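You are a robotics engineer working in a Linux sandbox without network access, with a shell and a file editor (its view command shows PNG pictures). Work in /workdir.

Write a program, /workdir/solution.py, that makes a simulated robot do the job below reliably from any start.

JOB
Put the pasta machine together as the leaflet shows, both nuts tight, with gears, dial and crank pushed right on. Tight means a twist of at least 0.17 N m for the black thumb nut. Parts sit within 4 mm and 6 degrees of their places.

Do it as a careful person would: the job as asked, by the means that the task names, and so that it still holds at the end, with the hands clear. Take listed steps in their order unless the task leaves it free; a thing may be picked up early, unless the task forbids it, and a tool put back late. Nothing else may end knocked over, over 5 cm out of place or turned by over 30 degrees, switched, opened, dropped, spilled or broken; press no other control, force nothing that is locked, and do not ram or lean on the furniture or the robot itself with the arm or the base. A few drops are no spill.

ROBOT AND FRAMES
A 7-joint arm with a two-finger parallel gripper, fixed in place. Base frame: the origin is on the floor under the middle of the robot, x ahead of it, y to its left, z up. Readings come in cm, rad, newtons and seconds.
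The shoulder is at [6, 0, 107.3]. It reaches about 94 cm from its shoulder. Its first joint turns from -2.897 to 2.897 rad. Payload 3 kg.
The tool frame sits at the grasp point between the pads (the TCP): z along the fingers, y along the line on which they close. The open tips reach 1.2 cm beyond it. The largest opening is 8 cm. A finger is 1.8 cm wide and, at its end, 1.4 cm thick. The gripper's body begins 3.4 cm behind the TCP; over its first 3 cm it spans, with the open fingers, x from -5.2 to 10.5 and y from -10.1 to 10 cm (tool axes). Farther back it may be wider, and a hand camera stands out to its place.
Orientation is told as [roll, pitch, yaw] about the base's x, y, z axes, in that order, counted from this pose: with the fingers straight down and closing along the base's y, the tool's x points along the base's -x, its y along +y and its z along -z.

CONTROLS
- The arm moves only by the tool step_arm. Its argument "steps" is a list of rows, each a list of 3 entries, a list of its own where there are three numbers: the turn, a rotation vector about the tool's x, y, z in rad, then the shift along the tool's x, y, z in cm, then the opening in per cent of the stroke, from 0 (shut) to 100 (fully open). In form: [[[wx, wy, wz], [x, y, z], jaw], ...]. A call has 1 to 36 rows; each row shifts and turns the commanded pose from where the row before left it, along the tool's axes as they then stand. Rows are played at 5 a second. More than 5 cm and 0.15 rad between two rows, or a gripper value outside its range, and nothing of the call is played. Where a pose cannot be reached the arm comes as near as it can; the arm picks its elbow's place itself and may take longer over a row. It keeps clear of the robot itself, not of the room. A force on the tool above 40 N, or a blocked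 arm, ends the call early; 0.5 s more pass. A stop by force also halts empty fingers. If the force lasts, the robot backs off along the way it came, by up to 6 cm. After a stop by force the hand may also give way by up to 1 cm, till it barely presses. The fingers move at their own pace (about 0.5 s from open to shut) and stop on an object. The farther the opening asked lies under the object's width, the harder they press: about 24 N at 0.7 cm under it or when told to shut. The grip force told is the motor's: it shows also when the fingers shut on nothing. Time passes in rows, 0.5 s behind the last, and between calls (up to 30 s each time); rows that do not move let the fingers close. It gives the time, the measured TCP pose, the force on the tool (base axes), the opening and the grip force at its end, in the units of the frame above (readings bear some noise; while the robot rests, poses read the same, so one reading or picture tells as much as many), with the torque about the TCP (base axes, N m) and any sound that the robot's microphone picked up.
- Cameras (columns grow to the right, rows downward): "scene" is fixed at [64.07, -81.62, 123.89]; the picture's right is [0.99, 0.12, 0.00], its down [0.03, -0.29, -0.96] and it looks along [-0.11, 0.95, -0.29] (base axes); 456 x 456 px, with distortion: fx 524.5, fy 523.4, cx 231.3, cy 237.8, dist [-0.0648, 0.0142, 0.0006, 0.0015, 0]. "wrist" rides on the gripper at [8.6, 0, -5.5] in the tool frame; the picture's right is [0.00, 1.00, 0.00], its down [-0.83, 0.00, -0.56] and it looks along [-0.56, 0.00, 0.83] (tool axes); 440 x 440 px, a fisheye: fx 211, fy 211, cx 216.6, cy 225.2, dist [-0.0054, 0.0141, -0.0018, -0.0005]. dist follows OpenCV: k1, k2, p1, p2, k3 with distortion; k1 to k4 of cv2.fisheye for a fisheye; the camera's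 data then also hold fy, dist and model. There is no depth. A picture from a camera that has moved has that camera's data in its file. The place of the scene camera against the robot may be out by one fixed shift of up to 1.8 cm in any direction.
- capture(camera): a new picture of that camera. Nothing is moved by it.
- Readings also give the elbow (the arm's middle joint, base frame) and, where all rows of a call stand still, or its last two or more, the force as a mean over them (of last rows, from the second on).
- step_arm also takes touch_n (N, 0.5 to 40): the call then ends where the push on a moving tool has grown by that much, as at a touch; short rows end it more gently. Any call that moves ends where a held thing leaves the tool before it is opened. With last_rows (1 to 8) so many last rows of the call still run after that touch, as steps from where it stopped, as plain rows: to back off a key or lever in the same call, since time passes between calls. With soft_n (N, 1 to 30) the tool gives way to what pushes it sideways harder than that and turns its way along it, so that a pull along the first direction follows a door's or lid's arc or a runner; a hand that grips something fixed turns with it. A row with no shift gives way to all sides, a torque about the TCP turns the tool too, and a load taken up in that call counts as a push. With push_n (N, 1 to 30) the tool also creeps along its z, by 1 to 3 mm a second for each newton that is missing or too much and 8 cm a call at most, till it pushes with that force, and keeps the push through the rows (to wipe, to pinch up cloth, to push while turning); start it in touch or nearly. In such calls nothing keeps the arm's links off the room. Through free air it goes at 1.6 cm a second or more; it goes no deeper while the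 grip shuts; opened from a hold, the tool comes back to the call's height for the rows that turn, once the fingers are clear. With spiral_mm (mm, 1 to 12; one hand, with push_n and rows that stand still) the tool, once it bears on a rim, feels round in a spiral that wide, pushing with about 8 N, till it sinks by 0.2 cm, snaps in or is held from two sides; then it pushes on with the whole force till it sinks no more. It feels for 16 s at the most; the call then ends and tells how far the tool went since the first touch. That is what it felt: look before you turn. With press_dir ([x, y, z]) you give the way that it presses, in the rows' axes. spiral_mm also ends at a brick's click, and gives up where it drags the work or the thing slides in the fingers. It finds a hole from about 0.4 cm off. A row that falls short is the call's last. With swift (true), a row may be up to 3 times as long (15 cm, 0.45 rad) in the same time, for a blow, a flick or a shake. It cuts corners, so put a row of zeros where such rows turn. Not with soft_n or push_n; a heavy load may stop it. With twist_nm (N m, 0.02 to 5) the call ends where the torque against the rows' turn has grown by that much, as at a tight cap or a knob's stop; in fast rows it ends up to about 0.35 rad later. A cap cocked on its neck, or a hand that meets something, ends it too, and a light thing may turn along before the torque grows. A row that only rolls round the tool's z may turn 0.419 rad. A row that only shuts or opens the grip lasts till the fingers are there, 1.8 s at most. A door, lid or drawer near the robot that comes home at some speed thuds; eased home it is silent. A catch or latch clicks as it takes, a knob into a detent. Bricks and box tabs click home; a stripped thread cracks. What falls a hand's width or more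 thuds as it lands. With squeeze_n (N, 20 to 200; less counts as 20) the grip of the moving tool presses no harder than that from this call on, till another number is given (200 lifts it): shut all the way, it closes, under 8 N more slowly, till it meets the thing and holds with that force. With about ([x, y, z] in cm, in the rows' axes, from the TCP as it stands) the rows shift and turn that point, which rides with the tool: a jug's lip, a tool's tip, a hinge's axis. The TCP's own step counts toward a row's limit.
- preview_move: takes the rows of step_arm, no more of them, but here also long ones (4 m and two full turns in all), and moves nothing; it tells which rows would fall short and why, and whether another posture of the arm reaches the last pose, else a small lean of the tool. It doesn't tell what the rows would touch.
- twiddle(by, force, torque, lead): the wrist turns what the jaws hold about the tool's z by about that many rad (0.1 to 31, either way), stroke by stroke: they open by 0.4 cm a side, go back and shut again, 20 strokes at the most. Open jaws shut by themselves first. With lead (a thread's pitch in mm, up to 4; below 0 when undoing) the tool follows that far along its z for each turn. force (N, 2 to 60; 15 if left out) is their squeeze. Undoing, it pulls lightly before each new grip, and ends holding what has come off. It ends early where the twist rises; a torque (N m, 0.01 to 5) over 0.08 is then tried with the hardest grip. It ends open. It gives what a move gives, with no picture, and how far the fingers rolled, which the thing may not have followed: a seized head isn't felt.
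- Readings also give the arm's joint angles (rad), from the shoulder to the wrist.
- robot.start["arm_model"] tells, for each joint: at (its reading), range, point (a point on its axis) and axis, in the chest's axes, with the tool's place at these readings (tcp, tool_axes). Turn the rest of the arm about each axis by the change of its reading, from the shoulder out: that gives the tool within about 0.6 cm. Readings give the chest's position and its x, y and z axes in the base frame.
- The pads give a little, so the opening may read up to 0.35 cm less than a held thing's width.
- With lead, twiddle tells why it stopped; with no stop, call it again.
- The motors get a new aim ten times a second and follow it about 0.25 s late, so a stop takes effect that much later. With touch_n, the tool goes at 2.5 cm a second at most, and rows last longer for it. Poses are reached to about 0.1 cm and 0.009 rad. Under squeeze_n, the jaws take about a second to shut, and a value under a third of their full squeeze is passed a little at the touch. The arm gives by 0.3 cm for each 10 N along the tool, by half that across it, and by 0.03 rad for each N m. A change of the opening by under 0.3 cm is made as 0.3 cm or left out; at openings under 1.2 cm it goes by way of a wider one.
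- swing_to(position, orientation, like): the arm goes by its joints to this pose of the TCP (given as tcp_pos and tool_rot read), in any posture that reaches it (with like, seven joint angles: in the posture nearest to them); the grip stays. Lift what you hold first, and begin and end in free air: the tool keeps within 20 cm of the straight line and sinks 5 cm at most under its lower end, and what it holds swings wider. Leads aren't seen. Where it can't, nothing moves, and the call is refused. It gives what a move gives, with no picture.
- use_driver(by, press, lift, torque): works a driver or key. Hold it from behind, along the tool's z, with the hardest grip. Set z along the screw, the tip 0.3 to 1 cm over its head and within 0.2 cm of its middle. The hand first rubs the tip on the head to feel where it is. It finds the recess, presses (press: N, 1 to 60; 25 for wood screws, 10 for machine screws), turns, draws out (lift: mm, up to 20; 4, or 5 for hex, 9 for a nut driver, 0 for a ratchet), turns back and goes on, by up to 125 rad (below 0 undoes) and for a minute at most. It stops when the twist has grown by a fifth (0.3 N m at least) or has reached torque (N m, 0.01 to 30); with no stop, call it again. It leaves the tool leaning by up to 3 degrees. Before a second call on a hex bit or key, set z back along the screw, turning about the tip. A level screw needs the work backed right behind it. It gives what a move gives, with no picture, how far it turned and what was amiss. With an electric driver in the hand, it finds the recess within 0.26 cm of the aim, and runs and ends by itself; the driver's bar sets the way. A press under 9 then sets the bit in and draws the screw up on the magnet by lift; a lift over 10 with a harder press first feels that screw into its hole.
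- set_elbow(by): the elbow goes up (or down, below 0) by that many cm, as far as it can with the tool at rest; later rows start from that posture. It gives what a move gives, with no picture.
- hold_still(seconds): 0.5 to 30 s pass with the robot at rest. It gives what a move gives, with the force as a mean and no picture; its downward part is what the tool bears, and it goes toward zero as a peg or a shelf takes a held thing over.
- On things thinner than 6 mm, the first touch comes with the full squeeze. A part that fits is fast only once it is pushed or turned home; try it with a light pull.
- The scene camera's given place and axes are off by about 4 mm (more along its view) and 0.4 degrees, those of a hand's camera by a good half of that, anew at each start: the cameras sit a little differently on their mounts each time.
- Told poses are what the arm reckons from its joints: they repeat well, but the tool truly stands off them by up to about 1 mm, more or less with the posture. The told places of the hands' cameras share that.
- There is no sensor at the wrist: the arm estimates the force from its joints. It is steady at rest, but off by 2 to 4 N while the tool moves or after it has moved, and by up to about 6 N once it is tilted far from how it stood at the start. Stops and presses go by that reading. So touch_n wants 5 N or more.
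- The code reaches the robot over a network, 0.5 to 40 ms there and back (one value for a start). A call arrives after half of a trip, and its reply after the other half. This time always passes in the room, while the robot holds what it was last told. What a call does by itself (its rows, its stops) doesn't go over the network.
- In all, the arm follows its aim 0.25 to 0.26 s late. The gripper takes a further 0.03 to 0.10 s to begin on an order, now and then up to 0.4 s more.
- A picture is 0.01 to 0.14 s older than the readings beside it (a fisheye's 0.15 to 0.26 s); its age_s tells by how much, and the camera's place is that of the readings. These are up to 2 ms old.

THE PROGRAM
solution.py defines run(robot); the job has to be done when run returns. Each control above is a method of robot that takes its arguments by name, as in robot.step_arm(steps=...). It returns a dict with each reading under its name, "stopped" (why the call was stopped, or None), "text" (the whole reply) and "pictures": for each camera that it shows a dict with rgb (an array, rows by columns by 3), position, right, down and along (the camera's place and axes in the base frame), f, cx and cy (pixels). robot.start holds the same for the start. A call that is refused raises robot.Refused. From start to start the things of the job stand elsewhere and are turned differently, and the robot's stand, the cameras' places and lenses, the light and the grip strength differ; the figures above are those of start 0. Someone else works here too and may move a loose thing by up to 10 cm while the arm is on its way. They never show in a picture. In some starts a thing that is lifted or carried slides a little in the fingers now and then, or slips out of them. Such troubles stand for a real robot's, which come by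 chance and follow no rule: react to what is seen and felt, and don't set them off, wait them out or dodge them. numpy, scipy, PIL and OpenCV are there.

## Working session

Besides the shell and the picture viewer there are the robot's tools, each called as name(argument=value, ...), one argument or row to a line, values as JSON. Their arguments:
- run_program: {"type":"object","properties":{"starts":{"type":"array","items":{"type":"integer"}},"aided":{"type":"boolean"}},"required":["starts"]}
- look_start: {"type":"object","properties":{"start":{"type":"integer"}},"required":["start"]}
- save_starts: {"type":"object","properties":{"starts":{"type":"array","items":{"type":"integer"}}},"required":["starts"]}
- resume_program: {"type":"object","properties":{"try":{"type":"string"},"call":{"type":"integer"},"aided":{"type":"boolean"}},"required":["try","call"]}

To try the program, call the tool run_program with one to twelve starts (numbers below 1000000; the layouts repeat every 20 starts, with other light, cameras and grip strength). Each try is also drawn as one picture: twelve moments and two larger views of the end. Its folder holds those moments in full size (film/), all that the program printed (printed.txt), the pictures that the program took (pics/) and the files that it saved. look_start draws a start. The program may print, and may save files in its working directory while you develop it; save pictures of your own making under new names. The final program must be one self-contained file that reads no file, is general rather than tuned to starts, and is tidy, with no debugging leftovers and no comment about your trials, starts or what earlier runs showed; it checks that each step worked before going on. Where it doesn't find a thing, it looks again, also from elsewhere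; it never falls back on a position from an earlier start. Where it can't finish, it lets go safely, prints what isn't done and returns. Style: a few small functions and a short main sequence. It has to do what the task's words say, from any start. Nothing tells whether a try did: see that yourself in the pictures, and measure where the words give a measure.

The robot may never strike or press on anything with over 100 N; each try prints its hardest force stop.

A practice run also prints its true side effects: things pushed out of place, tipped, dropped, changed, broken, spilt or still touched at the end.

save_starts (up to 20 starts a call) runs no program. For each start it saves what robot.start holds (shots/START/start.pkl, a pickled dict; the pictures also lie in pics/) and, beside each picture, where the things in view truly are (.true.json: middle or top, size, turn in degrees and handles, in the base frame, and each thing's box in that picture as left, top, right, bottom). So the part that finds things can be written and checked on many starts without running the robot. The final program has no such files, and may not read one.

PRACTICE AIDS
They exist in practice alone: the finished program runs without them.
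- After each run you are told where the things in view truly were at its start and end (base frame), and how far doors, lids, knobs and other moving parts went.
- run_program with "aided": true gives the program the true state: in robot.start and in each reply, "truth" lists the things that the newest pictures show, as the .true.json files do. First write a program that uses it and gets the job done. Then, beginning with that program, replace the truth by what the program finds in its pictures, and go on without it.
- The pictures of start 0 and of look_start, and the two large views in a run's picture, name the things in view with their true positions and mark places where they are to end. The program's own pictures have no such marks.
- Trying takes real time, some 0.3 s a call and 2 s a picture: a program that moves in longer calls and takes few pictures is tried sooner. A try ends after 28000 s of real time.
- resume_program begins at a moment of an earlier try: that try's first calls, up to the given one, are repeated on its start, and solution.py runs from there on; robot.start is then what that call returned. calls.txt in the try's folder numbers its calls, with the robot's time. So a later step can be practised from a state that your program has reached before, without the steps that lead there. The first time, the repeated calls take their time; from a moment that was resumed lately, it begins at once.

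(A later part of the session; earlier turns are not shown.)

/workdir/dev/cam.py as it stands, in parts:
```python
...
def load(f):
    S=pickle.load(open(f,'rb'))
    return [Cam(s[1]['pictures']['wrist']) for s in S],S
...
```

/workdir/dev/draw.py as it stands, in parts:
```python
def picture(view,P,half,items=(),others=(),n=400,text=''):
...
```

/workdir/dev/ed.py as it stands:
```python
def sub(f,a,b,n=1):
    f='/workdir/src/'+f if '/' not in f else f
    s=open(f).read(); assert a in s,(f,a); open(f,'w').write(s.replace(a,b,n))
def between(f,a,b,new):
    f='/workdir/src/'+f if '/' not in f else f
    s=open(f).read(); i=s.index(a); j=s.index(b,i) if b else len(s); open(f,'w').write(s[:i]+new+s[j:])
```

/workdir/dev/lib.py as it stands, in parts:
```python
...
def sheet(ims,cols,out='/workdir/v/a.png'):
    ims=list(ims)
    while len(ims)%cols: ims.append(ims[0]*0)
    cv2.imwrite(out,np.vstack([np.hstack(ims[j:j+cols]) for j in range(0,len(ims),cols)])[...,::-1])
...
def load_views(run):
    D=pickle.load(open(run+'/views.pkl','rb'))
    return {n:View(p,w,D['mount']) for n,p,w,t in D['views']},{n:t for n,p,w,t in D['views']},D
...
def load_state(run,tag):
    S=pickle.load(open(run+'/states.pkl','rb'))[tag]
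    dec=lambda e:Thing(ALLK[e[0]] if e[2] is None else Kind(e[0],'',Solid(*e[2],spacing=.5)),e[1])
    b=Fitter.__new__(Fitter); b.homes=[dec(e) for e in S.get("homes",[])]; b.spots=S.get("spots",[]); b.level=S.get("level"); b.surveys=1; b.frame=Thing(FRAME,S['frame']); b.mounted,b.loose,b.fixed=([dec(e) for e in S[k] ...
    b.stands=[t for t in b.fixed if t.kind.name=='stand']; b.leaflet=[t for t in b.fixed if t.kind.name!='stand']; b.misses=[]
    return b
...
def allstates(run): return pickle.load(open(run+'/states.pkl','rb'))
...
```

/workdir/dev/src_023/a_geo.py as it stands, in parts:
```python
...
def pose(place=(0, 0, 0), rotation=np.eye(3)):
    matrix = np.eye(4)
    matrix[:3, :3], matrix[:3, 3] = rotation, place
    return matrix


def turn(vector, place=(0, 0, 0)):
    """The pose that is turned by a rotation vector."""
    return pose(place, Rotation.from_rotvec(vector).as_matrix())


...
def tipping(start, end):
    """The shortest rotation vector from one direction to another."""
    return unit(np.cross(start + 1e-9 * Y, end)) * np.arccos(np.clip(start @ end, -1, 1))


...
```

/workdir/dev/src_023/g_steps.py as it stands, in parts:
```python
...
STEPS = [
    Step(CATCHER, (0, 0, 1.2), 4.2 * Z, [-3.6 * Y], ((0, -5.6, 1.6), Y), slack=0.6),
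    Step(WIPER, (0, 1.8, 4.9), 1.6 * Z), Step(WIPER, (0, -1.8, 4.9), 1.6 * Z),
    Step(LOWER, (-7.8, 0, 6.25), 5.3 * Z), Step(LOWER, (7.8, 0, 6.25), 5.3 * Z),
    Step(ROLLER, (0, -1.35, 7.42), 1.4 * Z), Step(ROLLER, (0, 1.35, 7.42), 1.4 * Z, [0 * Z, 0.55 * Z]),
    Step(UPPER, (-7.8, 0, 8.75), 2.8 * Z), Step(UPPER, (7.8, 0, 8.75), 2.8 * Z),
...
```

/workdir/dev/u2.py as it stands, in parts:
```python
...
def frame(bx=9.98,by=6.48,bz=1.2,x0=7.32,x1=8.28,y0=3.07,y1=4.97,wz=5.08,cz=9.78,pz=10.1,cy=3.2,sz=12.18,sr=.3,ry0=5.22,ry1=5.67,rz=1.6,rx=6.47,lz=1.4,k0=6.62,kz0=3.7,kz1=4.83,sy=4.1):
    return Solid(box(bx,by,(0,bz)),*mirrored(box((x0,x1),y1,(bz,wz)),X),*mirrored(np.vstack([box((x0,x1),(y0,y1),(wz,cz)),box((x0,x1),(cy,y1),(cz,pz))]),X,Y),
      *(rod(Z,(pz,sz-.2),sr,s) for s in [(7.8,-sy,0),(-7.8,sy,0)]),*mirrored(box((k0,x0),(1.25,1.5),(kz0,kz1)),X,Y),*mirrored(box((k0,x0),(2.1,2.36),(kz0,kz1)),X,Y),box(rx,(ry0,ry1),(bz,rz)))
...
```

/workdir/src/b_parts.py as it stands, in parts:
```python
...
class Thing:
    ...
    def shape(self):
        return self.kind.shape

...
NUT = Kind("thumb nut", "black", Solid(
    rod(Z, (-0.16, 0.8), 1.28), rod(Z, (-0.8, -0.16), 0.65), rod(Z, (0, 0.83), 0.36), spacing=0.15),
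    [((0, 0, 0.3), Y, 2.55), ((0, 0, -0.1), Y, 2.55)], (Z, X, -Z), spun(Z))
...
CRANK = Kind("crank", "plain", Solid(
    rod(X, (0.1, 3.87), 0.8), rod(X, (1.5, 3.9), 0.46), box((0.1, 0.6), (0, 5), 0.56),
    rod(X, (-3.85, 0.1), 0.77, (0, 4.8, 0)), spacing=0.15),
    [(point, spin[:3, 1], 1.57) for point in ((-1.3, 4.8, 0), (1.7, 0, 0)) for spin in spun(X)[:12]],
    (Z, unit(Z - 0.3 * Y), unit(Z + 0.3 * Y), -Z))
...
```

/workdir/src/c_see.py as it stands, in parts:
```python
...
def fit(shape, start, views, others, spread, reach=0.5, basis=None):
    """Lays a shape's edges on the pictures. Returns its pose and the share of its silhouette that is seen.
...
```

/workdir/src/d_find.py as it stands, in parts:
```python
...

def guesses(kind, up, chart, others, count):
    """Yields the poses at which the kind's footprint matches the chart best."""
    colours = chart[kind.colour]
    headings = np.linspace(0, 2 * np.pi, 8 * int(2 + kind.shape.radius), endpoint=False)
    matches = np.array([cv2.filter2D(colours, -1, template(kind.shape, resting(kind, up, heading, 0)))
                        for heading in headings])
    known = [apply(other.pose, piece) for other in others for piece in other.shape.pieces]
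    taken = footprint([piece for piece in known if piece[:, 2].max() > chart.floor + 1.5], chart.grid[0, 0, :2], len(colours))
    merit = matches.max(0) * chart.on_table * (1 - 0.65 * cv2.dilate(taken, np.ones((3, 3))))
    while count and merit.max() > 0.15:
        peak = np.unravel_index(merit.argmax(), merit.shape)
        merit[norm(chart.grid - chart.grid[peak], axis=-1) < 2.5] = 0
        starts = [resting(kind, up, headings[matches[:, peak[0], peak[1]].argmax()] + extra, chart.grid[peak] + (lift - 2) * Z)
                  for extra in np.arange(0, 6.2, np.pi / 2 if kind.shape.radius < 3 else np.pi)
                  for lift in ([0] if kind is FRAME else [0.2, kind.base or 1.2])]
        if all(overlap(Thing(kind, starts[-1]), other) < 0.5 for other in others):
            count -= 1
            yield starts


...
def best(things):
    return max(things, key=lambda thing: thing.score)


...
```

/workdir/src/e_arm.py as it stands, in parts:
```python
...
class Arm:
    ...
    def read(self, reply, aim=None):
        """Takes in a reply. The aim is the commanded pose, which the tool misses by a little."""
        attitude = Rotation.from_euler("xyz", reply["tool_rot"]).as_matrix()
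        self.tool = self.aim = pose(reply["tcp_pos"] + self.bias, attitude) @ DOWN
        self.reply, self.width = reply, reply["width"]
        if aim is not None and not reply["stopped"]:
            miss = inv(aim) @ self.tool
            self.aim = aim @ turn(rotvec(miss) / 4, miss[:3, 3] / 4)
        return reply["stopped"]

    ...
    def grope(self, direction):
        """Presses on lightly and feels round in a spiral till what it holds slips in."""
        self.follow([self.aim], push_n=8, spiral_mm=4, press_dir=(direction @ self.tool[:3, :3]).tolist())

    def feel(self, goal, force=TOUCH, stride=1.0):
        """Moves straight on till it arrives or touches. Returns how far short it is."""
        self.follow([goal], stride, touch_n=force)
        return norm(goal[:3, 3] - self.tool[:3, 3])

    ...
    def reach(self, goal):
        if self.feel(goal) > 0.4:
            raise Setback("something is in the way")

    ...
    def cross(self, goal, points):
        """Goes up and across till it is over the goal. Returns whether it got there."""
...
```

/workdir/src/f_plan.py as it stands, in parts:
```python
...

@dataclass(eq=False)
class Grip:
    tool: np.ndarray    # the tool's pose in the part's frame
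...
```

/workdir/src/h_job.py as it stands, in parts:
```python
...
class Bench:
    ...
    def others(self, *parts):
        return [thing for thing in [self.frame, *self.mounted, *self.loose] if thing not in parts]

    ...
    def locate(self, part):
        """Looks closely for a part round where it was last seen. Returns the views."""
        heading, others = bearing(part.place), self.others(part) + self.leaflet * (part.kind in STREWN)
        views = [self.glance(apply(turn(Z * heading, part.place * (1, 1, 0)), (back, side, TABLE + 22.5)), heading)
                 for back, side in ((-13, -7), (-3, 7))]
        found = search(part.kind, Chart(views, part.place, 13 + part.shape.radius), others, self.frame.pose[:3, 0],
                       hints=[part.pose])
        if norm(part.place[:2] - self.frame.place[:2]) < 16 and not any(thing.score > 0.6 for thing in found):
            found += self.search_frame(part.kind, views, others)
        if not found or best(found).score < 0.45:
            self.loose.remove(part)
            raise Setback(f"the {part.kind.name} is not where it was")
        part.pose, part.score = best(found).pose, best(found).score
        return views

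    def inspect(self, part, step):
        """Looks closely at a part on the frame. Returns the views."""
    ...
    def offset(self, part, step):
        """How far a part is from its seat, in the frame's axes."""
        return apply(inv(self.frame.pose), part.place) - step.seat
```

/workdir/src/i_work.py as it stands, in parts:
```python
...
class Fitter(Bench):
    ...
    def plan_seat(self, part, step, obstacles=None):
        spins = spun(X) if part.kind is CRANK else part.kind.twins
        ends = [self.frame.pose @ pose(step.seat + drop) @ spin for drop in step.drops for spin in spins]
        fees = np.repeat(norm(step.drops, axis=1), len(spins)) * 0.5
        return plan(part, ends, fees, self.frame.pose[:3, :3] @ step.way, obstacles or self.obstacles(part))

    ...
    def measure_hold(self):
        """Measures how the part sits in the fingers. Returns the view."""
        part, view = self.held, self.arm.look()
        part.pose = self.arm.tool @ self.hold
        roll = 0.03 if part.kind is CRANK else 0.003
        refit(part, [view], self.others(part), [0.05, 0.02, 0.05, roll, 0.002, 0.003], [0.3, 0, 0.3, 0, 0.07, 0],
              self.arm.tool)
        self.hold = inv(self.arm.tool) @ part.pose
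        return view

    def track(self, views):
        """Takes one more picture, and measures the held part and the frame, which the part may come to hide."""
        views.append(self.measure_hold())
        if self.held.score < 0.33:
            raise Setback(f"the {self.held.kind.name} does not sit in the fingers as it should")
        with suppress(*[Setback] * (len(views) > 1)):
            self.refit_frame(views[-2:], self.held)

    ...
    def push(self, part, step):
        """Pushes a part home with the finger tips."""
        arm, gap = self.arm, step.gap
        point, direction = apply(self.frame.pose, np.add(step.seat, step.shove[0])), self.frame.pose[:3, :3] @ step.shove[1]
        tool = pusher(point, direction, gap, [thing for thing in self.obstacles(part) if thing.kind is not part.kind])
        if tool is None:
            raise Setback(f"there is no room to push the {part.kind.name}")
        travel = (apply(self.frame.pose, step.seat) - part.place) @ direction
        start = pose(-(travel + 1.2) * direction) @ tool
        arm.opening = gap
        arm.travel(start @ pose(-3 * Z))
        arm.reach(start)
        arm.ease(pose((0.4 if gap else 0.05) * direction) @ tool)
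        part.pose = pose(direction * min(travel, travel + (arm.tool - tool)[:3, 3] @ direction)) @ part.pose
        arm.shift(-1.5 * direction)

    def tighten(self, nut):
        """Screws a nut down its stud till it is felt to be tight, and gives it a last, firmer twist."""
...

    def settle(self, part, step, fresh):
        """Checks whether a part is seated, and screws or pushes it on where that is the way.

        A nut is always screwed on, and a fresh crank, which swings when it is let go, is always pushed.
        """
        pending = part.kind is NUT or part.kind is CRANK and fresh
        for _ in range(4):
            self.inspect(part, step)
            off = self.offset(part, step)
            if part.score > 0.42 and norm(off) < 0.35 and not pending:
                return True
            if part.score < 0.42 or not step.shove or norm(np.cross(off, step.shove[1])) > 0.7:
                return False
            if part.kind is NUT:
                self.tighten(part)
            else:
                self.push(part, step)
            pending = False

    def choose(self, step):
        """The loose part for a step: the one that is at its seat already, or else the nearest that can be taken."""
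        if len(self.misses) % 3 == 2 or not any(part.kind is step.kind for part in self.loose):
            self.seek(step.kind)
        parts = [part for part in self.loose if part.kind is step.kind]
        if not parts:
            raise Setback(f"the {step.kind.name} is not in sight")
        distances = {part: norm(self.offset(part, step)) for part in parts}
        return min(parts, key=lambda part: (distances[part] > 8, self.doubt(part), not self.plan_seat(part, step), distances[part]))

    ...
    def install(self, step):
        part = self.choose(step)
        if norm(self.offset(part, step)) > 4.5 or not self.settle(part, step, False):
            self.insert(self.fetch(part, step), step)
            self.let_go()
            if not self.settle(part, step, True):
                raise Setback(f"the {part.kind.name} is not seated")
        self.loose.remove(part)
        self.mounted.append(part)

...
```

View /workdir/runs/029_start61/film.png

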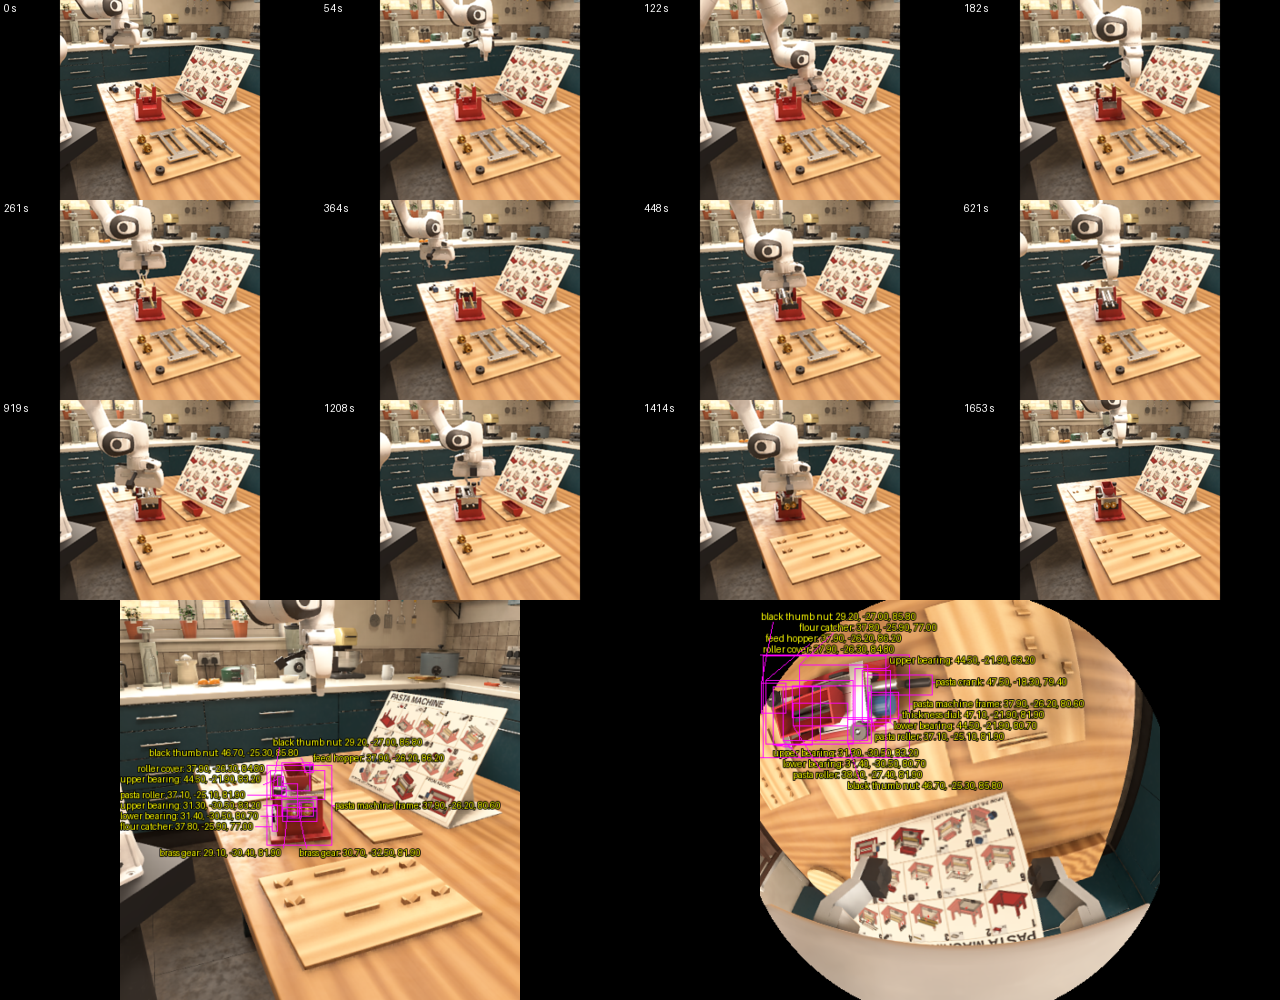

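```bash
cd /workdir; awk '/^STEP 14/,/^STEP 15/' runs/029_start31/log.txt | grep -v "^   [0-9]* t[0-9]* [0-9]*  \[" | cut -c1-175 | sed 's/ q \[.*//' | head -60; python3 -c "
import json;d=json.load(open('/workdir/shots/0/pics/000_scene.true.json'));print(str(d)[:700])"
```

```text
STEP 14 gear real 2091 cpu 330
 plan gear w 1.5 tcp in part [1.25 0.   0.3 ] picktilt 0 room 0.25 lean [-0. -0.] cam [1. 0.] end [11.1  -1.35  7.42]
 locate gear [54.65  9.18 76.91] sc 0.96 tilt 0.0
 plan gear w 1.5 tcp in part [1.25 0.   0.3 ] picktilt 0 room 0.35 lean [-0. -0.] cam [1. 0.] end [11.1  -1.35  7.42]
   525 t1599 12 8 [55.15  8.04 81.15] F [-0.2  1.1 -0.9] w 2.2 0.0 
   527 t1601 6 8 [55.11  8.11 77.99] F [-1.1  0.8  0.9] w 2.2 0.1 
   528 t1603 3 8 [55.13  8.09 77.25] F [-0.1 -0.3  1.3] w 2.2 0.0 
   530 t1607 5 25 [55.1   8.14 80.22] F [-1.2  1.   0.2] w 1.45 38.8 
   532 t1614 12 8 [40.53 18.14 82.1 ] F [ 0.7  0.7 -0.2] w 1.45 39.1 
 track gear [14.91 -1.25  7.36] [ 0.3 -2.7  0.1] hold [-1.28 -0.    0.28] frame [34.27 33.04 74.5 ] sc 0.65 0.80
   534 t1617 5 8 [39.28 20.27 82.03] F [ 0.1  2.1 -1.2] w 1.45 38.9 
 track gear [12.38 -1.38  7.36] [ 0.2 -0.3  0.2] hold [-1.3  -0.    0.25] frame [34.29 33.   74.5 ] sc 0.64 0.80
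   536 t1618 3 8 [39.28 20.26 82.03] F [ 0.1  2.  -1.2] w 1.45 38.9 
   537 t1620 10 8 [38.76 21.45 82.08] F [-0.1 -0.9  5.6] w 1.45 38.9 
 lacking -0.01
 lacking -0.01
   539 t1625 7 8 [38.8  21.27 85.96] F [0.5 0.8 0.1] w 2.25 0.1 
   543 t1632 swing_to [35.64 23.03 95.79] [35.62 23.   95.8 ] None
 INSPECT gear off [ 1.48  0.02 -0.04] [ 0.2 -0.   0.1] sc 0.62 0.89 [34.4 32.9 74.5] TRUE frame [34.4, 32.9] -63.0 | [9.36 1.4  7.4 ] y-90 t90; [10.86 -1.38  7.4 ] y-104 t91
   547 t1643 9 8 [40.13 18.79 85.29] F [0.1 1.1 0.3] w 1.2 0.0 
   548 t1645 5 8 [39.71 19.48 82.43] F [1.  1.4 0.4] w 1.2 0.1 
   549 t1647 16 8 [39.03 21.01 82.42] F [ 1.3 -1.2  0.2] w 1.2 0.3 stopped in row 9: the force on the tool changed by as much as was aske
   550 t1649 4 25 [39.62 19.7  82.4 ] F [-0.3  2.  -1.1] w 1.2 0.1 
 INSPECT gear off [ 0.97 -0.03 -0.03] [ 0.2  0.1 -0.1] sc 0.74 0.87 [34.39 32.88 74.5 ] TRUE frame [34.4, 32.9] -63.0 | [9.36 1.4  7.4 ] y-90 t90; [10.5  -1.42  7.4 ] y-100 t9
   556 t1664 9 8 [39.93 19.21 85.32] F [1.7 0.5 0.6] w 1.2 0.0 
   557 t1666 5 8 [39.58 19.94 82.41] F [0.3 1.2 2.4] w 1.2 0.1 
   558 t1668 14 8 [39.   21.03 82.44] F [-0.4 -0.9  0.9] w 1.2 0.1 stopped in row 7: the force on the tool changed by as much as was aske
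   559 t1670 4 25 [39.69 19.69 82.45] F [ 1.3  2.  -0.6] w 1.2 0.1 
 INSPECT gear off [ 0.94 -0.05 -0.04] [ 0.2  0.1 -0.2] sc 0.75 0.90 [34.39 32.87 74.5 ] TRUE frame [34.4, 32.9] -63.0 | [9.36 1.4  7.4 ] y-90 t90; [10.5  -1.42  7.4 ] y-101 t9
   565 t1685 9 8 [39.92 19.22 85.31] F [0.  0.4 3. ] w 1.25 0.1 
   566 t1687 5 8 [39.55 19.94 82.42] F [ 2.5 -0.3  1.6] w 1.25 0.0 
   567 t1689 14 8 [39.01 21.   82.43] F [ 2.  -0.4  2.7] w 1.25 0.2 stopped in row 7: the force on the tool changed by as much as was aske
   568 t1690 4 25 [39.7  19.72 82.44] F [1.  2.5 1.9] w 1.25 0.0 
   572 t1699 swing_to [35.68 22.85 95.9 ] [35.66 22.88 95.88] None
 INSPECT gear off [ 0.95 -0.05 -0.02] [ 0.2  0.2 -0.3] sc 0.73 0.89 [34.38 32.89 74.5 ] TRUE frame [34.4, 32.9] -63.0 | [9.36 1.4  7.4 ] y-90 t90; [10.5  -1.42  7.4 ] y-101 t9
   576 t1709 9 8 [39.9  19.21 85.34] F [0.6 1.1 1.5] w 1.2 0.1 
   577 t1712 6 8 [39.55 19.92 82.46] F [1.4 0.2 1.9] w 1.2 0.1 
   578 t1714 14 8 [39.02 21.02 82.47] F [ 0.7 -0.9  0.5] w 1.2 0.4 stopped in row 7: the force on the tool changed by as much as was aske
   579 t1715 4 25 [39.67 19.75 82.47] F [0.6 2.5 1.5] w 1.2 0.0 
 SETBACK the gear is not seated
   581 t1719 6 8 [40.18 18.72 86.34] F [0.7 2.  1.5] w 1.9 0.0 
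 plan gear w 1.5 tcp in part [ 1.46  0.   -0.77] picktilt 21 room 0.10 lean [ 15. -14.] cam [1. 0.] end [10.55 -1.35  7.42]
 INSPECT gear off [ 1.   -0.07  0.01] [ 0.2  0.3 -5.5] sc 0.79 0.87 [34.4 32.9 74.5] TRUE frame [34.4, 32.9] -63.0 | [9.36 1.4  7.4 ] y-90 t90; [10.5  -1.42  7.4 ] y-99 t91
   591 t1743 9 8 [40.04 19.17 85.29] F [-0.8  1.7  0.6] w 1.2 0.0 
   592 t1745 5 8 [39.64 19.87 82.44] F [-0.4  0.6  1.9] w 1.2 0.0 
   593 t1747 14 8 [39.05 21.02 82.47] F [ 0.9 -1.3  1.4] w 1.2 0.0 stopped in row 7: the force on the tool changed by as much as was aske
   594 t1748 4 25 [39.7  19.69 82.46] F [-0.2  0.8  1.6] w 1.2 0.0 
 INSPECT gear off [ 1.   -0.07  0.03] [ 0.2  0.3 -5.5] sc 0.80 0.84 [34.4  32.89 74.5 ] TRUE frame [34.4, 32.9] -63.0 | [9.36 1.4  7.4 ] y-90 t90; [10.5  -1.42  7.4 ] y-100 t9
   600 t1764 9 8 [39.98 19.21 85.31] F [-0.9  0.8  0.8] w 1.25 0.0 
   601 t1766 5 8 [39.62 19.88 82.43] F [ 0.9 -0.8  2.2] w 1.25 0.1 
   602 t1768 14 8 [39.01 21.03 82.45] F [ 2.9 -1.5  0.7] w 1.25 0.1 stopped in row 7: the force on the tool changed by as much as was aske
   603 t1769 4 25 [39.71 19.74 82.41] F [ 2.4  1.1 -0.6] w 1.25 0.0 
   607 t1777 swing_to [35.66 23.03 95.8 ] [35.7  23.01 95.82] None
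 INSPECT gear off [ 0.99 -0.05  0.04] [ 0.3  0.4 -5.4] sc 0.81 0.86 [34.37 32.89 74.5 ] TRUE frame [34.4, 32.9] -63.0 | [9.36 1.4  7.4 ] y-90 t90; [10.5  -1.42  7.4 ] y-102 t9
   611 t1788 9 8 [40.03 19.09 85.31] F [0.1 1.2 1.5] w 1.25 0.0 
   612 t1790 6 8 [39.57 19.81 82.41] F [0.9 0.5 0.6] w 1.25 0.0 
   613 t1794 14 8 [38.54 21.95 82.38] F [ 1.3 -1.6 -1.8] w 1.27 1.4 
   614 t1795 4 25 [39.15 20.73 82.44] F [-0.1  4.4  2.7] w 1.25 0.0 
 INSPECT gear off [-0.08 -0.04  0.06] [ 0.3  0.3 -5.3] sc 0.70 0.80 [34.4 32.9 74.5] TRUE frame [34.4, 32.9] -63.0 | [9.36 1.4  7.4 ] y-90 t90; [ 9.43 -1.32  7.4 ] y-89 t90
CHECKPOINT 15 619
{'time_s': 0.0, 'things': [{'name': 'pasta machine frame', 'centre': [43.6, 44.3, 80.6], 'size': [20.0, 13.0, 12.2], 'yaw': -36.0, 'tilt': 0, 'foot_top_z': [74.5, 86.7], 'box': [164, 219, 254, 289]}, {'name': 'lower bearing', 'centre': [5.7, 61.2, 76.3], 'size': [1.7, 7.2, 2.5], 'yaw': -179.0, 'tilt': 12, 'foot_top_z': [74.5, 78.2], 'box': [83, 233, 98, 252]}, {'name': 'upper bearing', 'centre': [24.6, 79.1, 76.5], 'size': [1.7, 7.2, 2.5], 'yaw': 132.0, 'tilt': 0, 'foot_top_z': [75.3, 77.8], 'box': [156, 221, 178, 233]}, {'name': 'roller wiper', 'centre': [31.0, 69.1, 76.4], 'size': [14.4, 0.4, 2.2], 'yaw': -46.0, 'tilt': 0, 'foot_top_z': [75.3, 77.5], 'box': [167, 228, 193, 246]}, {'name': 
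```

```bash
cd /workdir; show(){ awk "/^STEP $2 /,/^STEP $(($2+1)) /" runs/$1/log.txt | sed 's/ q \[.*\]//; s/stopped in row/stop/; s/: the force on the.*//; s/TRUE frame//' | cut -c1-190; }; show 029_start33 4 | sed -n '8,42p'; echo; show 029_start28 11 | grep -v "^   [0-9]" | head -18; echo;  show 029_start31 4 | grep -v "^   [0-9]" | head -22; echo; show 029_start30 10 | grep -v "^   [0-9]" | head -12; declare -f show > dev/show.sh
```

```text
   150 t367 12 8 [54.5  30.11 81.43] F [0.3 3.3 0.5] w 2.16 0.0 
   152 t369 6 8 [54.51 30.16 78.17] F [1.5 3.7 2.2] w 2.16 0.0 
   153 t370 3 8 [54.48 30.18 77.37] F [2.1 3.8 2. ] w 2.16 0.1 
   154 t372 5  [54.49 30.19 77.41] F [2.6 4.4 1.2] w 1.06 25.6 
   155 t374 6 25 [54.51 30.18 80.41] F [1.8 3.2 0.2] w 1.06 25.8 
   156 t381 32  [64.91 -1.99 91.9 ] F [1.7 3.5 0.4] w 1.06 25.6 
   157 t383 5 8 [64.95 -2.01 89.24] F [1.9 6.2 0.4] w 1.06 26.6 
 track lower bearing [ 7.87  0.07 13.86] [ 0.  -0.1  0.1] hold [-0.03  0.02  0.89] frame [65.17  5.92 74.51] sc 0.86 0.80
   159 t385 5 8 [64.85 -1.95 86.93] F [2.  4.6 0.3] w 1.06 26.0 
 track lower bearing [ 7.85 -0.03 11.56] [-0.  -0.1  0. ] hold [-0.03  0.02  0.88] frame [65.17  5.92 74.51] sc 0.89 0.79
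   161 t387 3 8 [64.85 -1.95 86.94] F [2.1 4.5 0.3] w 1.06 26.1 
   162 t391 25 8 [64.92 -1.97 82.57] F [3.  3.3 4.4] w 1.06 26.5 stop 18
 lacking 0.95
   163 t408 3 spiral [65.01 -2.15 82.38] F [10.3  5.6  5.4] w 1.06 26.3 
 lacking 0.76
 lacking 0.76
   164 t411 8 25 [64.62 -2.21 87.52] F [ 1.3  5.3 -1.2] w 1.06 26.3 
 track lower bearing [ 7.77 -0.15 12.21] [0.  0.2 1.2] hold [-0.05  0.03  0.86] frame [65.07  5.59 74.51] sc 0.84 0.74
   166 t413 4 8 [64.46 -2.34 86.56] F [2.2 6.9 2. ] w 1.06 26.3 
 SETBACK something is in the way
   167 t420 30  [66.48 28.23 91.4 ] F [0.9 5.1 1.2] w 1.06 26.5 
   168 t425 14 8 [66.55 28.28 80.05] F [ 0.3  3.1 -0.4] w 1.06 26.2 
 SETBACK something is in the way
   169 t427 6  [66.7  28.24 91.55] F [0.  4.2 0.7] w 1.06 26.0 
   170 t433 14 8 [66.68 28.32 80.22] F [1.4 3.4 0. ] w 1.06 26.1 
   172 t434 4 8 [66.78 28.33 78.8 ] F [1.1 3.  0.7] w 1.06 26.5 
   173 t437 12 8 [66.87 28.37 77.38] F [-0.5  2.9  1.1] w 1.06 26.1 stop 11
   174 t439 5  [66.87 28.37 77.38] F [-0.3  2.9  0.6] w 1.76 0.0 
   175 t441 7 8 [66.89 28.36 81.4 ] F [1.3 3.6 0.5] w 1.76 0.1 
 put_down [66.8  28.32 76.58] up [-0.  0.  1.]
   176 t443 5  [66.89 28.36 81.4 ] F [1.3 3.6 0.5] w 2.46 0.1 
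   177 t446 7 8 [66.96 28.37 85.41] F [-0.4  2.3  0.9] w 2.46 0.1 
   178 t452 29  [61.7   5.78 91.42] F [ 0.1  2.9 -0.2] w 7.99 0.1 
   180 t454 9  [73.34 -2.79 91.44] F [0.4 2.1 1.3] w 7.99 0.1 
 plan lower bearing w 1.1 tcp in part [-0.   0.   0.9] picktilt 0 room 1.00 lean [-0.  0.] cam [ 0. -1.] end [7.8  0.   6.25]

STEP 11 thumb nut real 1362 cpu 185
 plan thumb nut w 2.55 tcp in part [0.69 0.   0.7 ] picktilt 29 room 0.29 lean [-26.  49.] cam [ 0. -0.] end [-7.8  4.1 11.3]
 locate thumb nut [64.76  0.31 75.75] sc 0.70 tilt 92.0
 plan NONE thumb nut
 detour w 2.55 tilt 92->90 lean 2->0 [25.92 43.87 75.78]
 put_down [25.92 43.87 75.78] up [1. 0. 0.]
 locate thumb nut [25.31 43.85 75.77] sc 0.75 tilt 90.0
 plan NONE thumb nut
 detour w 2.55 tilt 90->90 lean 1->0 [25.92 43.87 75.78]
 put_down [25.92 43.87 75.78] up [1. 0. 0.]
 locate thumb nut [25.53 44.26 75.79] sc 0.75 tilt 92.0
 plan NONE thumb nut
 detour w 2.55 tilt 92->90 lean 7->0 [25.92 43.87 75.78]
 put_down [25.92 43.87 75.78] up [1. 0. 0.]
 locate thumb nut [25.76 44.04 75.76] sc 0.78 tilt 90.0
 plan thumb nut w 2.55 tcp in part [-0.42  0.    0.72] picktilt 45 room 0.31 lean [11. 43.] cam [0. 1.] end [-7.8  4.1 11.3]
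 track thumb nut [-7.77  4.14 15.43] [ 3.4 -0.7 -0.2] hold [0.22 0.   0.75] frame [45.21 39.01 74.53] sc 0.71 0.75
 track thumb nut [-7.77  4.14 13.14] [ 0.   0.  -0.4] hold [ 0.21 -0.    0.75] frame [45.23 39.01 74.53] sc 0.82 0.69

STEP 4 lower bearing real 570 cpu 126
 plan NONE lower bearing
 locate lower bearing [16.01 37.88 75.38] sc 0.85 tilt 87.0
 plan NONE lower bearing
 detour w 7.2 tilt 87->90 lean 3->0 [60.64 28.09 75.32]
 put_down [60.64 28.09 75.32] up [-1.  0.  0.]
 locate lower bearing [60.73 28.13 75.39] sc 0.88 tilt 91.0
 plan NONE lower bearing
 detour w 7.2 tilt 91->90 lean 1->0 [44.39  7.84 75.32]
 put_down [44.39  7.84 75.32] up [-1.  0.  0.]
 locate lower bearing [44.35  7.8  75.4 ] sc 0.83 tilt 89.0
 plan NONE lower bearing
 detour w 7.2 tilt 89->90 lean 2->0 [53.64 27.09 75.32]
 put_down [53.64 27.09 75.32] up [-1.  0.  0.]
 locate lower bearing [53.66 27.1  75.35] sc 0.86 tilt 90.0
 plan NONE lower bearing
 detour w 7.2 tilt 90->15 lean 45->30 [38.39 14.09 75.9 ]
 put_down [38.39 14.09 75.9 ] up [0.26 0.   0.97]
 SETBACK the lower bearing can't be gripped as it lies
 plan lower bearing w 1.1 tcp in part [-0.   0.   1.2] picktilt 15 room 0.85 lean [0. 0.] cam [ 0. -1.] end [ 7.8  -0.    6.25]
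 locate lower bearing [38.73 13.77 75.8 ] sc 0.93 tilt 0.0
 plan lower bearing w 1.1 tcp in part [-0.   0.   0.9] picktilt 0 room 1.00 lean [0. 0.] cam [ 0. -1.] end [ 7.8  -0.    6.25]

STEP 10 thumb nut real 1056 cpu 229
 plan thumb nut w 2.55 tcp in part [-0.   0.   0.9] picktilt 8 room 0.56 lean [ 0. -0.] cam [-0. -1.] end [ 7.8 -4.1 11.3]
 plan NONE thumb nut
 locate thumb nut [67.97 -2.4  75.95] sc 0.91 tilt 7.0
 plan thumb nut w 2.55 tcp in part [-0.   0.   0.9] picktilt 7 room 0.55 lean [ 0. -0.] cam [0. 1.] end [ 7.8 -4.1 11.3]
 track thumb nut [ 7.82 -4.26 16.06] [-5.1 -0.2 -0.1] hold [0.01 0.   0.9 ] frame [40.78 35.24 74.47] sc 0.55 0.84
 SETBACK the thumb nut does not sit in the fingers as it should
 put_down [67.98 -2.39 75.99] up [-0.11  0.06  0.99]
 plan thumb nut w 2.55 tcp in part [-0.   0.   0.9] picktilt 7 room 0.54 lean [ 0. -0.] cam [-0. -1.] end [ 7.8 -4.1 11.3]
 plan NONE thumb nut
 locate thumb nut [68.04 -2.67 75.92] sc 0.93 tilt 9.0
 plan thumb nut w 2.55 tcp in part [-0.   0.   0.9] picktilt 9 room 0.51 lean [ 0. -0.] cam [-0. -1.] end [ 7.8 -4.1 11.3]
```

```bash
cd /workdir; . dev/show.sh; show 029_start30 10 | sed 's/F \[.*\] w/w/' | head -24 | cut -c1-150; show 029_start26 16 | grep -v "^   [0-9]"| cut -c1-220; cat dev/draw.py; cat > dev/t23.py <<'P'
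exec(open('/workdir/dev/lib.py').read())
def shots(run,lo,hi,place,half,items):
    V,T,D=load_views(run); return [picture(V[n],place,half,items,[],400,str(n)) for n in sorted(V) if lo<=n<=hi]
run='runs/029_start26'; S=allstates(run); b=load_state(run,17); c=b.mounted[-1]
ims=shots(run,S[17]['call']-12,S[17]['call'],c.place+(0,0,-2),7,[(c.shape,c.pose)])[-4:]
run='runs/029_start30'; S=allstates(run); V,T,D=load_views(run); ns=[n for n in sorted(V) if n>S[10]['call']][1:5]
ims+=[cv2.resize(V[n].rgb.astype(np.uint8),(400,400)) for n in ns]
sheet(ims,4)
P
python3 dev/t23.py
```

```text
STEP 10 thumb nut real 1056 cpu 229
 plan thumb nut w 2.55 tcp in part [-0.   0.   0.9] picktilt 8 room 0.56 lean [ 0. -0.] cam [-0. -1.] end [ 7.8 -4.1 11.3]
 plan NONE thumb nut
   335 t844 17  [63.42 -9.23 91.51] w 8.0 0.1 
   337 t846 10  [73.91  4.42 91.47] w 8.0 0.0 
 locate thumb nut [67.97 -2.4  75.95] sc 0.91 tilt 7.0
 plan thumb nut w 2.55 tcp in part [-0.   0.   0.9] picktilt 7 room 0.55 lean [ 0. -0.] cam [0. 1.] end [ 7.8 -4.1 11.3]
   339 t856 18  [68.05 -1.84 91.18] w 3.61 0.1 
   340 t861 13 8 [67.97 -1.89 80.83] w 3.61 0.0 
   342 t864 6 8 [67.93 -2.25 77.67] w 3.61 0.0 
   343 t865 3 8 [67.94 -2.27 76.85] w 3.61 0.0 
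   344 t866 5  [67.94 -2.29 76.85] w 2.4 44.3 
   345 t869 6 25 [67.96 -2.28 79.82] w 2.4 43.8 
   346 t875 31  [40.46 26.28 91.35] w 2.4 43.9 
 track thumb nut [ 7.82 -4.26 16.06] [-5.1 -0.2 -0.1] hold [0.01 0.   0.9 ] frame [40.78 35.24 74.47] sc 0.55 0.84
   348 t878 5 8 [40.53 26.26 88.42] w 2.4 44.1 
 SETBACK the thumb nut does not sit in the fingers as it should
   350 t886 36  [65.22  3.66 91.4 ] w 2.4 43.9 
   351 t888 8  [68.01 -2.39 91.38] w 2.4 44.4 
   352 t893 14 8 [68.03 -2.45 79.9 ] w 2.4 44.0 
   354 t895 4 8 [68.03 -2.42 78.38] w 2.4 44.3 
   355 t897 12 8 [68.03 -2.42 76.94] w 2.4 44.5 stop 10
   356 t899 5  [68.03 -2.42 76.95] w 3.3 0.2 
   357 t901 7 8 [68.14 -2.22 80.9 ] w 3.3 0.0 
STEP 16 crank real 1949 cpu 265
 plan crank w 1.57 tcp in part [-1.38  4.8   0.29] picktilt 18 room 0.58 lean [-15.   0.] cam [1. 0.] end [-12.5   -1.35   7.42]
 locate crank [26.55 61.73 76.88] sc 0.79 tilt 0.0
 plan crank w 1.57 tcp in part [-1.38  4.8   0.29] picktilt 15 room 0.58 lean [-15.   0.] cam [1. 0.] end [-12.5   -1.35   7.42]
 track crank [-17.77  -1.32   7.46] [-0.6 -0.1 -0. ] hold [1.21 4.83 0.57] frame [52.47 37.94 74.53] sc 0.72 0.83
 track crank [-15.4   -1.4    7.47] [ 0.  -0.2  0.1] hold [1.23 4.83 0.57] frame [52.47 37.94 74.53] sc 0.60 0.78
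 lacking -0.11
 lacking -0.11
 INSPECT crank off [ 0.13  0.   -0.21] [-87.9   2.6   1.5] sc 0.39 0.72 [52.53 37.95 74.53]  [52.5, 38.0] -63.0 | [-12.76  -1.24   4.9 ] y217 t92
 SETBACK the crank is not seated
 plan crank w 1.57 tcp in part [-1.6   4.28  0.  ] picktilt 27 room 0.34 lean [-30.   0.] cam [1. 0.] end [-12.5   -1.35   7.42]
 INSPECT crank off [ 0.17  0.   -0.15] [-87.7   2.3   1.7] sc 0.45 0.73 [52.54 37.94 74.53]  [52.5, 38.0] -63.0 | [-12.76  -1.24   4.9 ] y217 t92
CHECKPOINT 17 556
STEP 17 hopper real 2037 cpu 275
def picture(view,P,half,items=(),others=(),n=400,text=''):
    "upright pinhole view at P with outlines of items [(shape,pose)]"
    P=np.asarray(P,float); d=P-view.eye; L=norm(d); d=d/L
    r=-view.camera[:3,0]; r=unit(r-d*(r@d)); dn=np.cross(d,r)
    a=(np.arange(n)-(n-1)/2)*2*half/n
    im=np.ascontiguousarray(np.clip(view.sample(view.project(P+a[None,:,None]*r+a[:,None,None]*dn)),0,255).astype(np.uint8))
    for k,(shape,T) in enumerate(items):
        q=apply(T,view.outline(shape,T,others if k==0 else list(others)+[Thing(Kind('','',items[0][0]),items[0][1])])[0])-view.eye
        for u,v in np.stack([q@r,q@dn],-1)*(L/(q@d))[:,None]*n/(2*half)+(n-1)/2:
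            if 0<=u<n and 0<=v<n: cv2.circle(im,(int(u*16),int(v*16)),12,[(0,255,0),(0,255,255),(255,0,255)][k%3],-1,cv2.LINE_AA,4)
    cv2.putText(im,text,(4,15),0,.5,(0,0,0),3); cv2.putText(im,text,(4,15),0,.5,(255,255,255),1)
    return im
```

View /workdir/v/a.png

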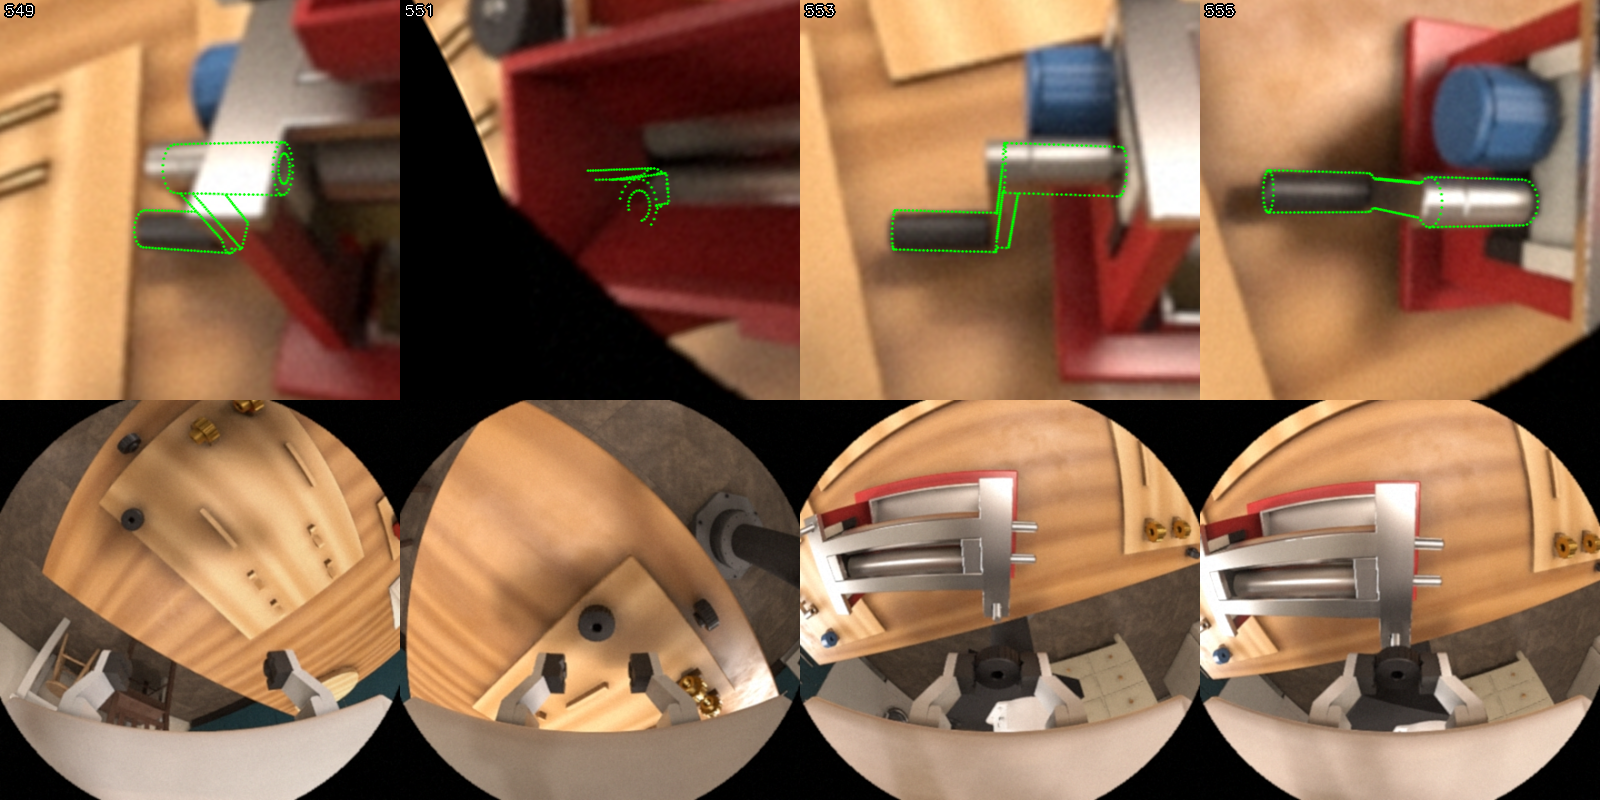

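```bash
cd /workdir; python3 - <<'P'
exec(open('/workdir/dev/ed.py').read())
sub('e_arm.py','''        if aim is not None and not reply["stopped"]:
            miss = inv(aim) @ self.tool
''','''        if aim is not None and not reply["stopped"] and norm((miss := inv(aim) @ self.tool)[:3, 3]) < 0.35:
''')
sub('e_arm.py','''press_dir=(direction @ self.tool[:3, :3]).tolist())
''','''press_dir=(direction @ self.tool[:3, :3]).tolist())
        self.aim = self.tool
''')
sub('e_arm.py','''        if self.feel(goal) > 0.4:
''','''        if self.feel(goal) > 0.4 and (self.reply["stopped"] or self.feel(goal) > 0.4):
''')
sub('f_plan.py','@dataclass(eq=False)\nclass Grip','@dataclass(eq=False)\nclass Grip')
sub('d_find.py','def guesses(','''def levelled(thing):
    """A thing's pose, set exactly to rest if its small slant may be an error of sight."""
    slant = min((tipping(thing.pose[:3, :3] @ up, Z) for up in thing.kind.ups), key=norm)
    return turn(slant * (norm(slant) < 0.27 / thing.shape.radius), thing.place) @ pose(-thing.place) @ thing.pose


def guesses(''')
sub('h_job.py','part.pose, part.score = best(found).pose, best(found).score','part.pose, part.score = levelled(best(found)), best(found).score')
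sub('i_work.py','np.repeat(norm(step.drops, axis=1), len(spins)) * 0.5','np.repeat(norm(step.drops, axis=1), len(spins))')
sub('i_work.py','''        self.hold = inv(self.arm.tool) @ part.pose
        return view''','''        if part.score > 0.33:
            self.hold = inv(self.arm.tool) @ part.pose
        return view''')
sub('i_work.py','if self.held.score < 0.33:','if self.held.score < 0.33 and len(views) == 1:')
sub('i_work.py','''        part.pose = pose(direction * min(travel''','''        if gap and (tool - arm.tool)[:3, 3] @ direction > 0.5:
            arm.grope(direction)
        part.pose = pose(direction * min(travel''')
between('i_work.py','    def settle(self, part, step, fresh):','    def choose(self, step):','''    def settle(self, part, step):
        """Checks whether a part is seated, and screws or pushes it on where that is the way.

        A nut is always screwed on, and the crank, which swings when it is let go, is always pushed.
        """
        pending = part.kind in (NUT, CRANK)
        for _ in range(4):
            self.inspect(part, step)
            off = self.offset(part, step)
            short, across = (abs(off @ step.shove[1]), norm(np.cross(off, step.shove[1]))) if step.shove else (0, norm(off))
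            if part.score > 0.42 and short < 0.27 and across < (0.5 if step.shove else 0.35) and not pending:
                return True
            if part.score < 0.33 or not step.shove or across > 0.7:
                return False
            if part.kind is NUT:
                self.tighten(part)
            else:
                self.push(part, step)
            pending = False

''')
sub('i_work.py','self.settle(part, step, False)','self.settle(part, step)')
sub('i_work.py','self.settle(part, step, True)','self.settle(part, step)')
P
cat > dev/t23.py <<'P'
exec(open('/workdir/dev/lib.py').read())
run='runs/029_start26'; S=allstates(run); b=load_state(run,17); c=b.mounted[-1]; V,T,D=load_views(run); views=[V[553],V[555]]
F=b.frame.pose; L=inv(F)@c.pose
for dx in (0,-.2,-.4,-.6):
  for ry in (-.1,-.05,0,.05,.1):
    P,s=fit(c.shape,F@pose((dx,0,0))@turn(Y*ry,L[:3,3])@pose(-L[:3,3])@L,views,b.others(c),[.1]*3+[.03]*3,.3); Q=inv(F)@P
    print(dx,ry,(Q[:3,3]-STEPS[16].seat).round(2),Q[:3,0].round(2),'%.2f'%s)
P
python3 dev/t23.py | sort -k1,1 | awk '{print}' | sort -t']' -k3 -r | head -8
```

```text
-0.6 -0.1 [-0.37  0.02 -0.07] [ 1.   -0.    0.05] 0.66
-0.6 -0.05 [-0.35  0.   -0.09] [ 1.   -0.    0.03] 0.64
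-0.4 -0.1 [-0.34  0.02 -0.08] [ 1.   -0.    0.04] 0.63
-0.4 -0.05 [-0.29  0.01 -0.1 ] [ 1.   -0.    0.02] 0.59
0 -0.1 [ 0.14  0.01 -0.09] [1.   0.   0.04] 0.50
-0.4 0 [-0.26 -0.02 -0.17] [ 1.   -0.   -0.02] 0.48
-0.2 0.05 [-0.04 -0.01 -0.15] [ 1.    0.   -0.07] 0.48
0 -0.05 [ 0.18 -0.02 -0.18] [ 1.   -0.   -0.01] 0.47
```

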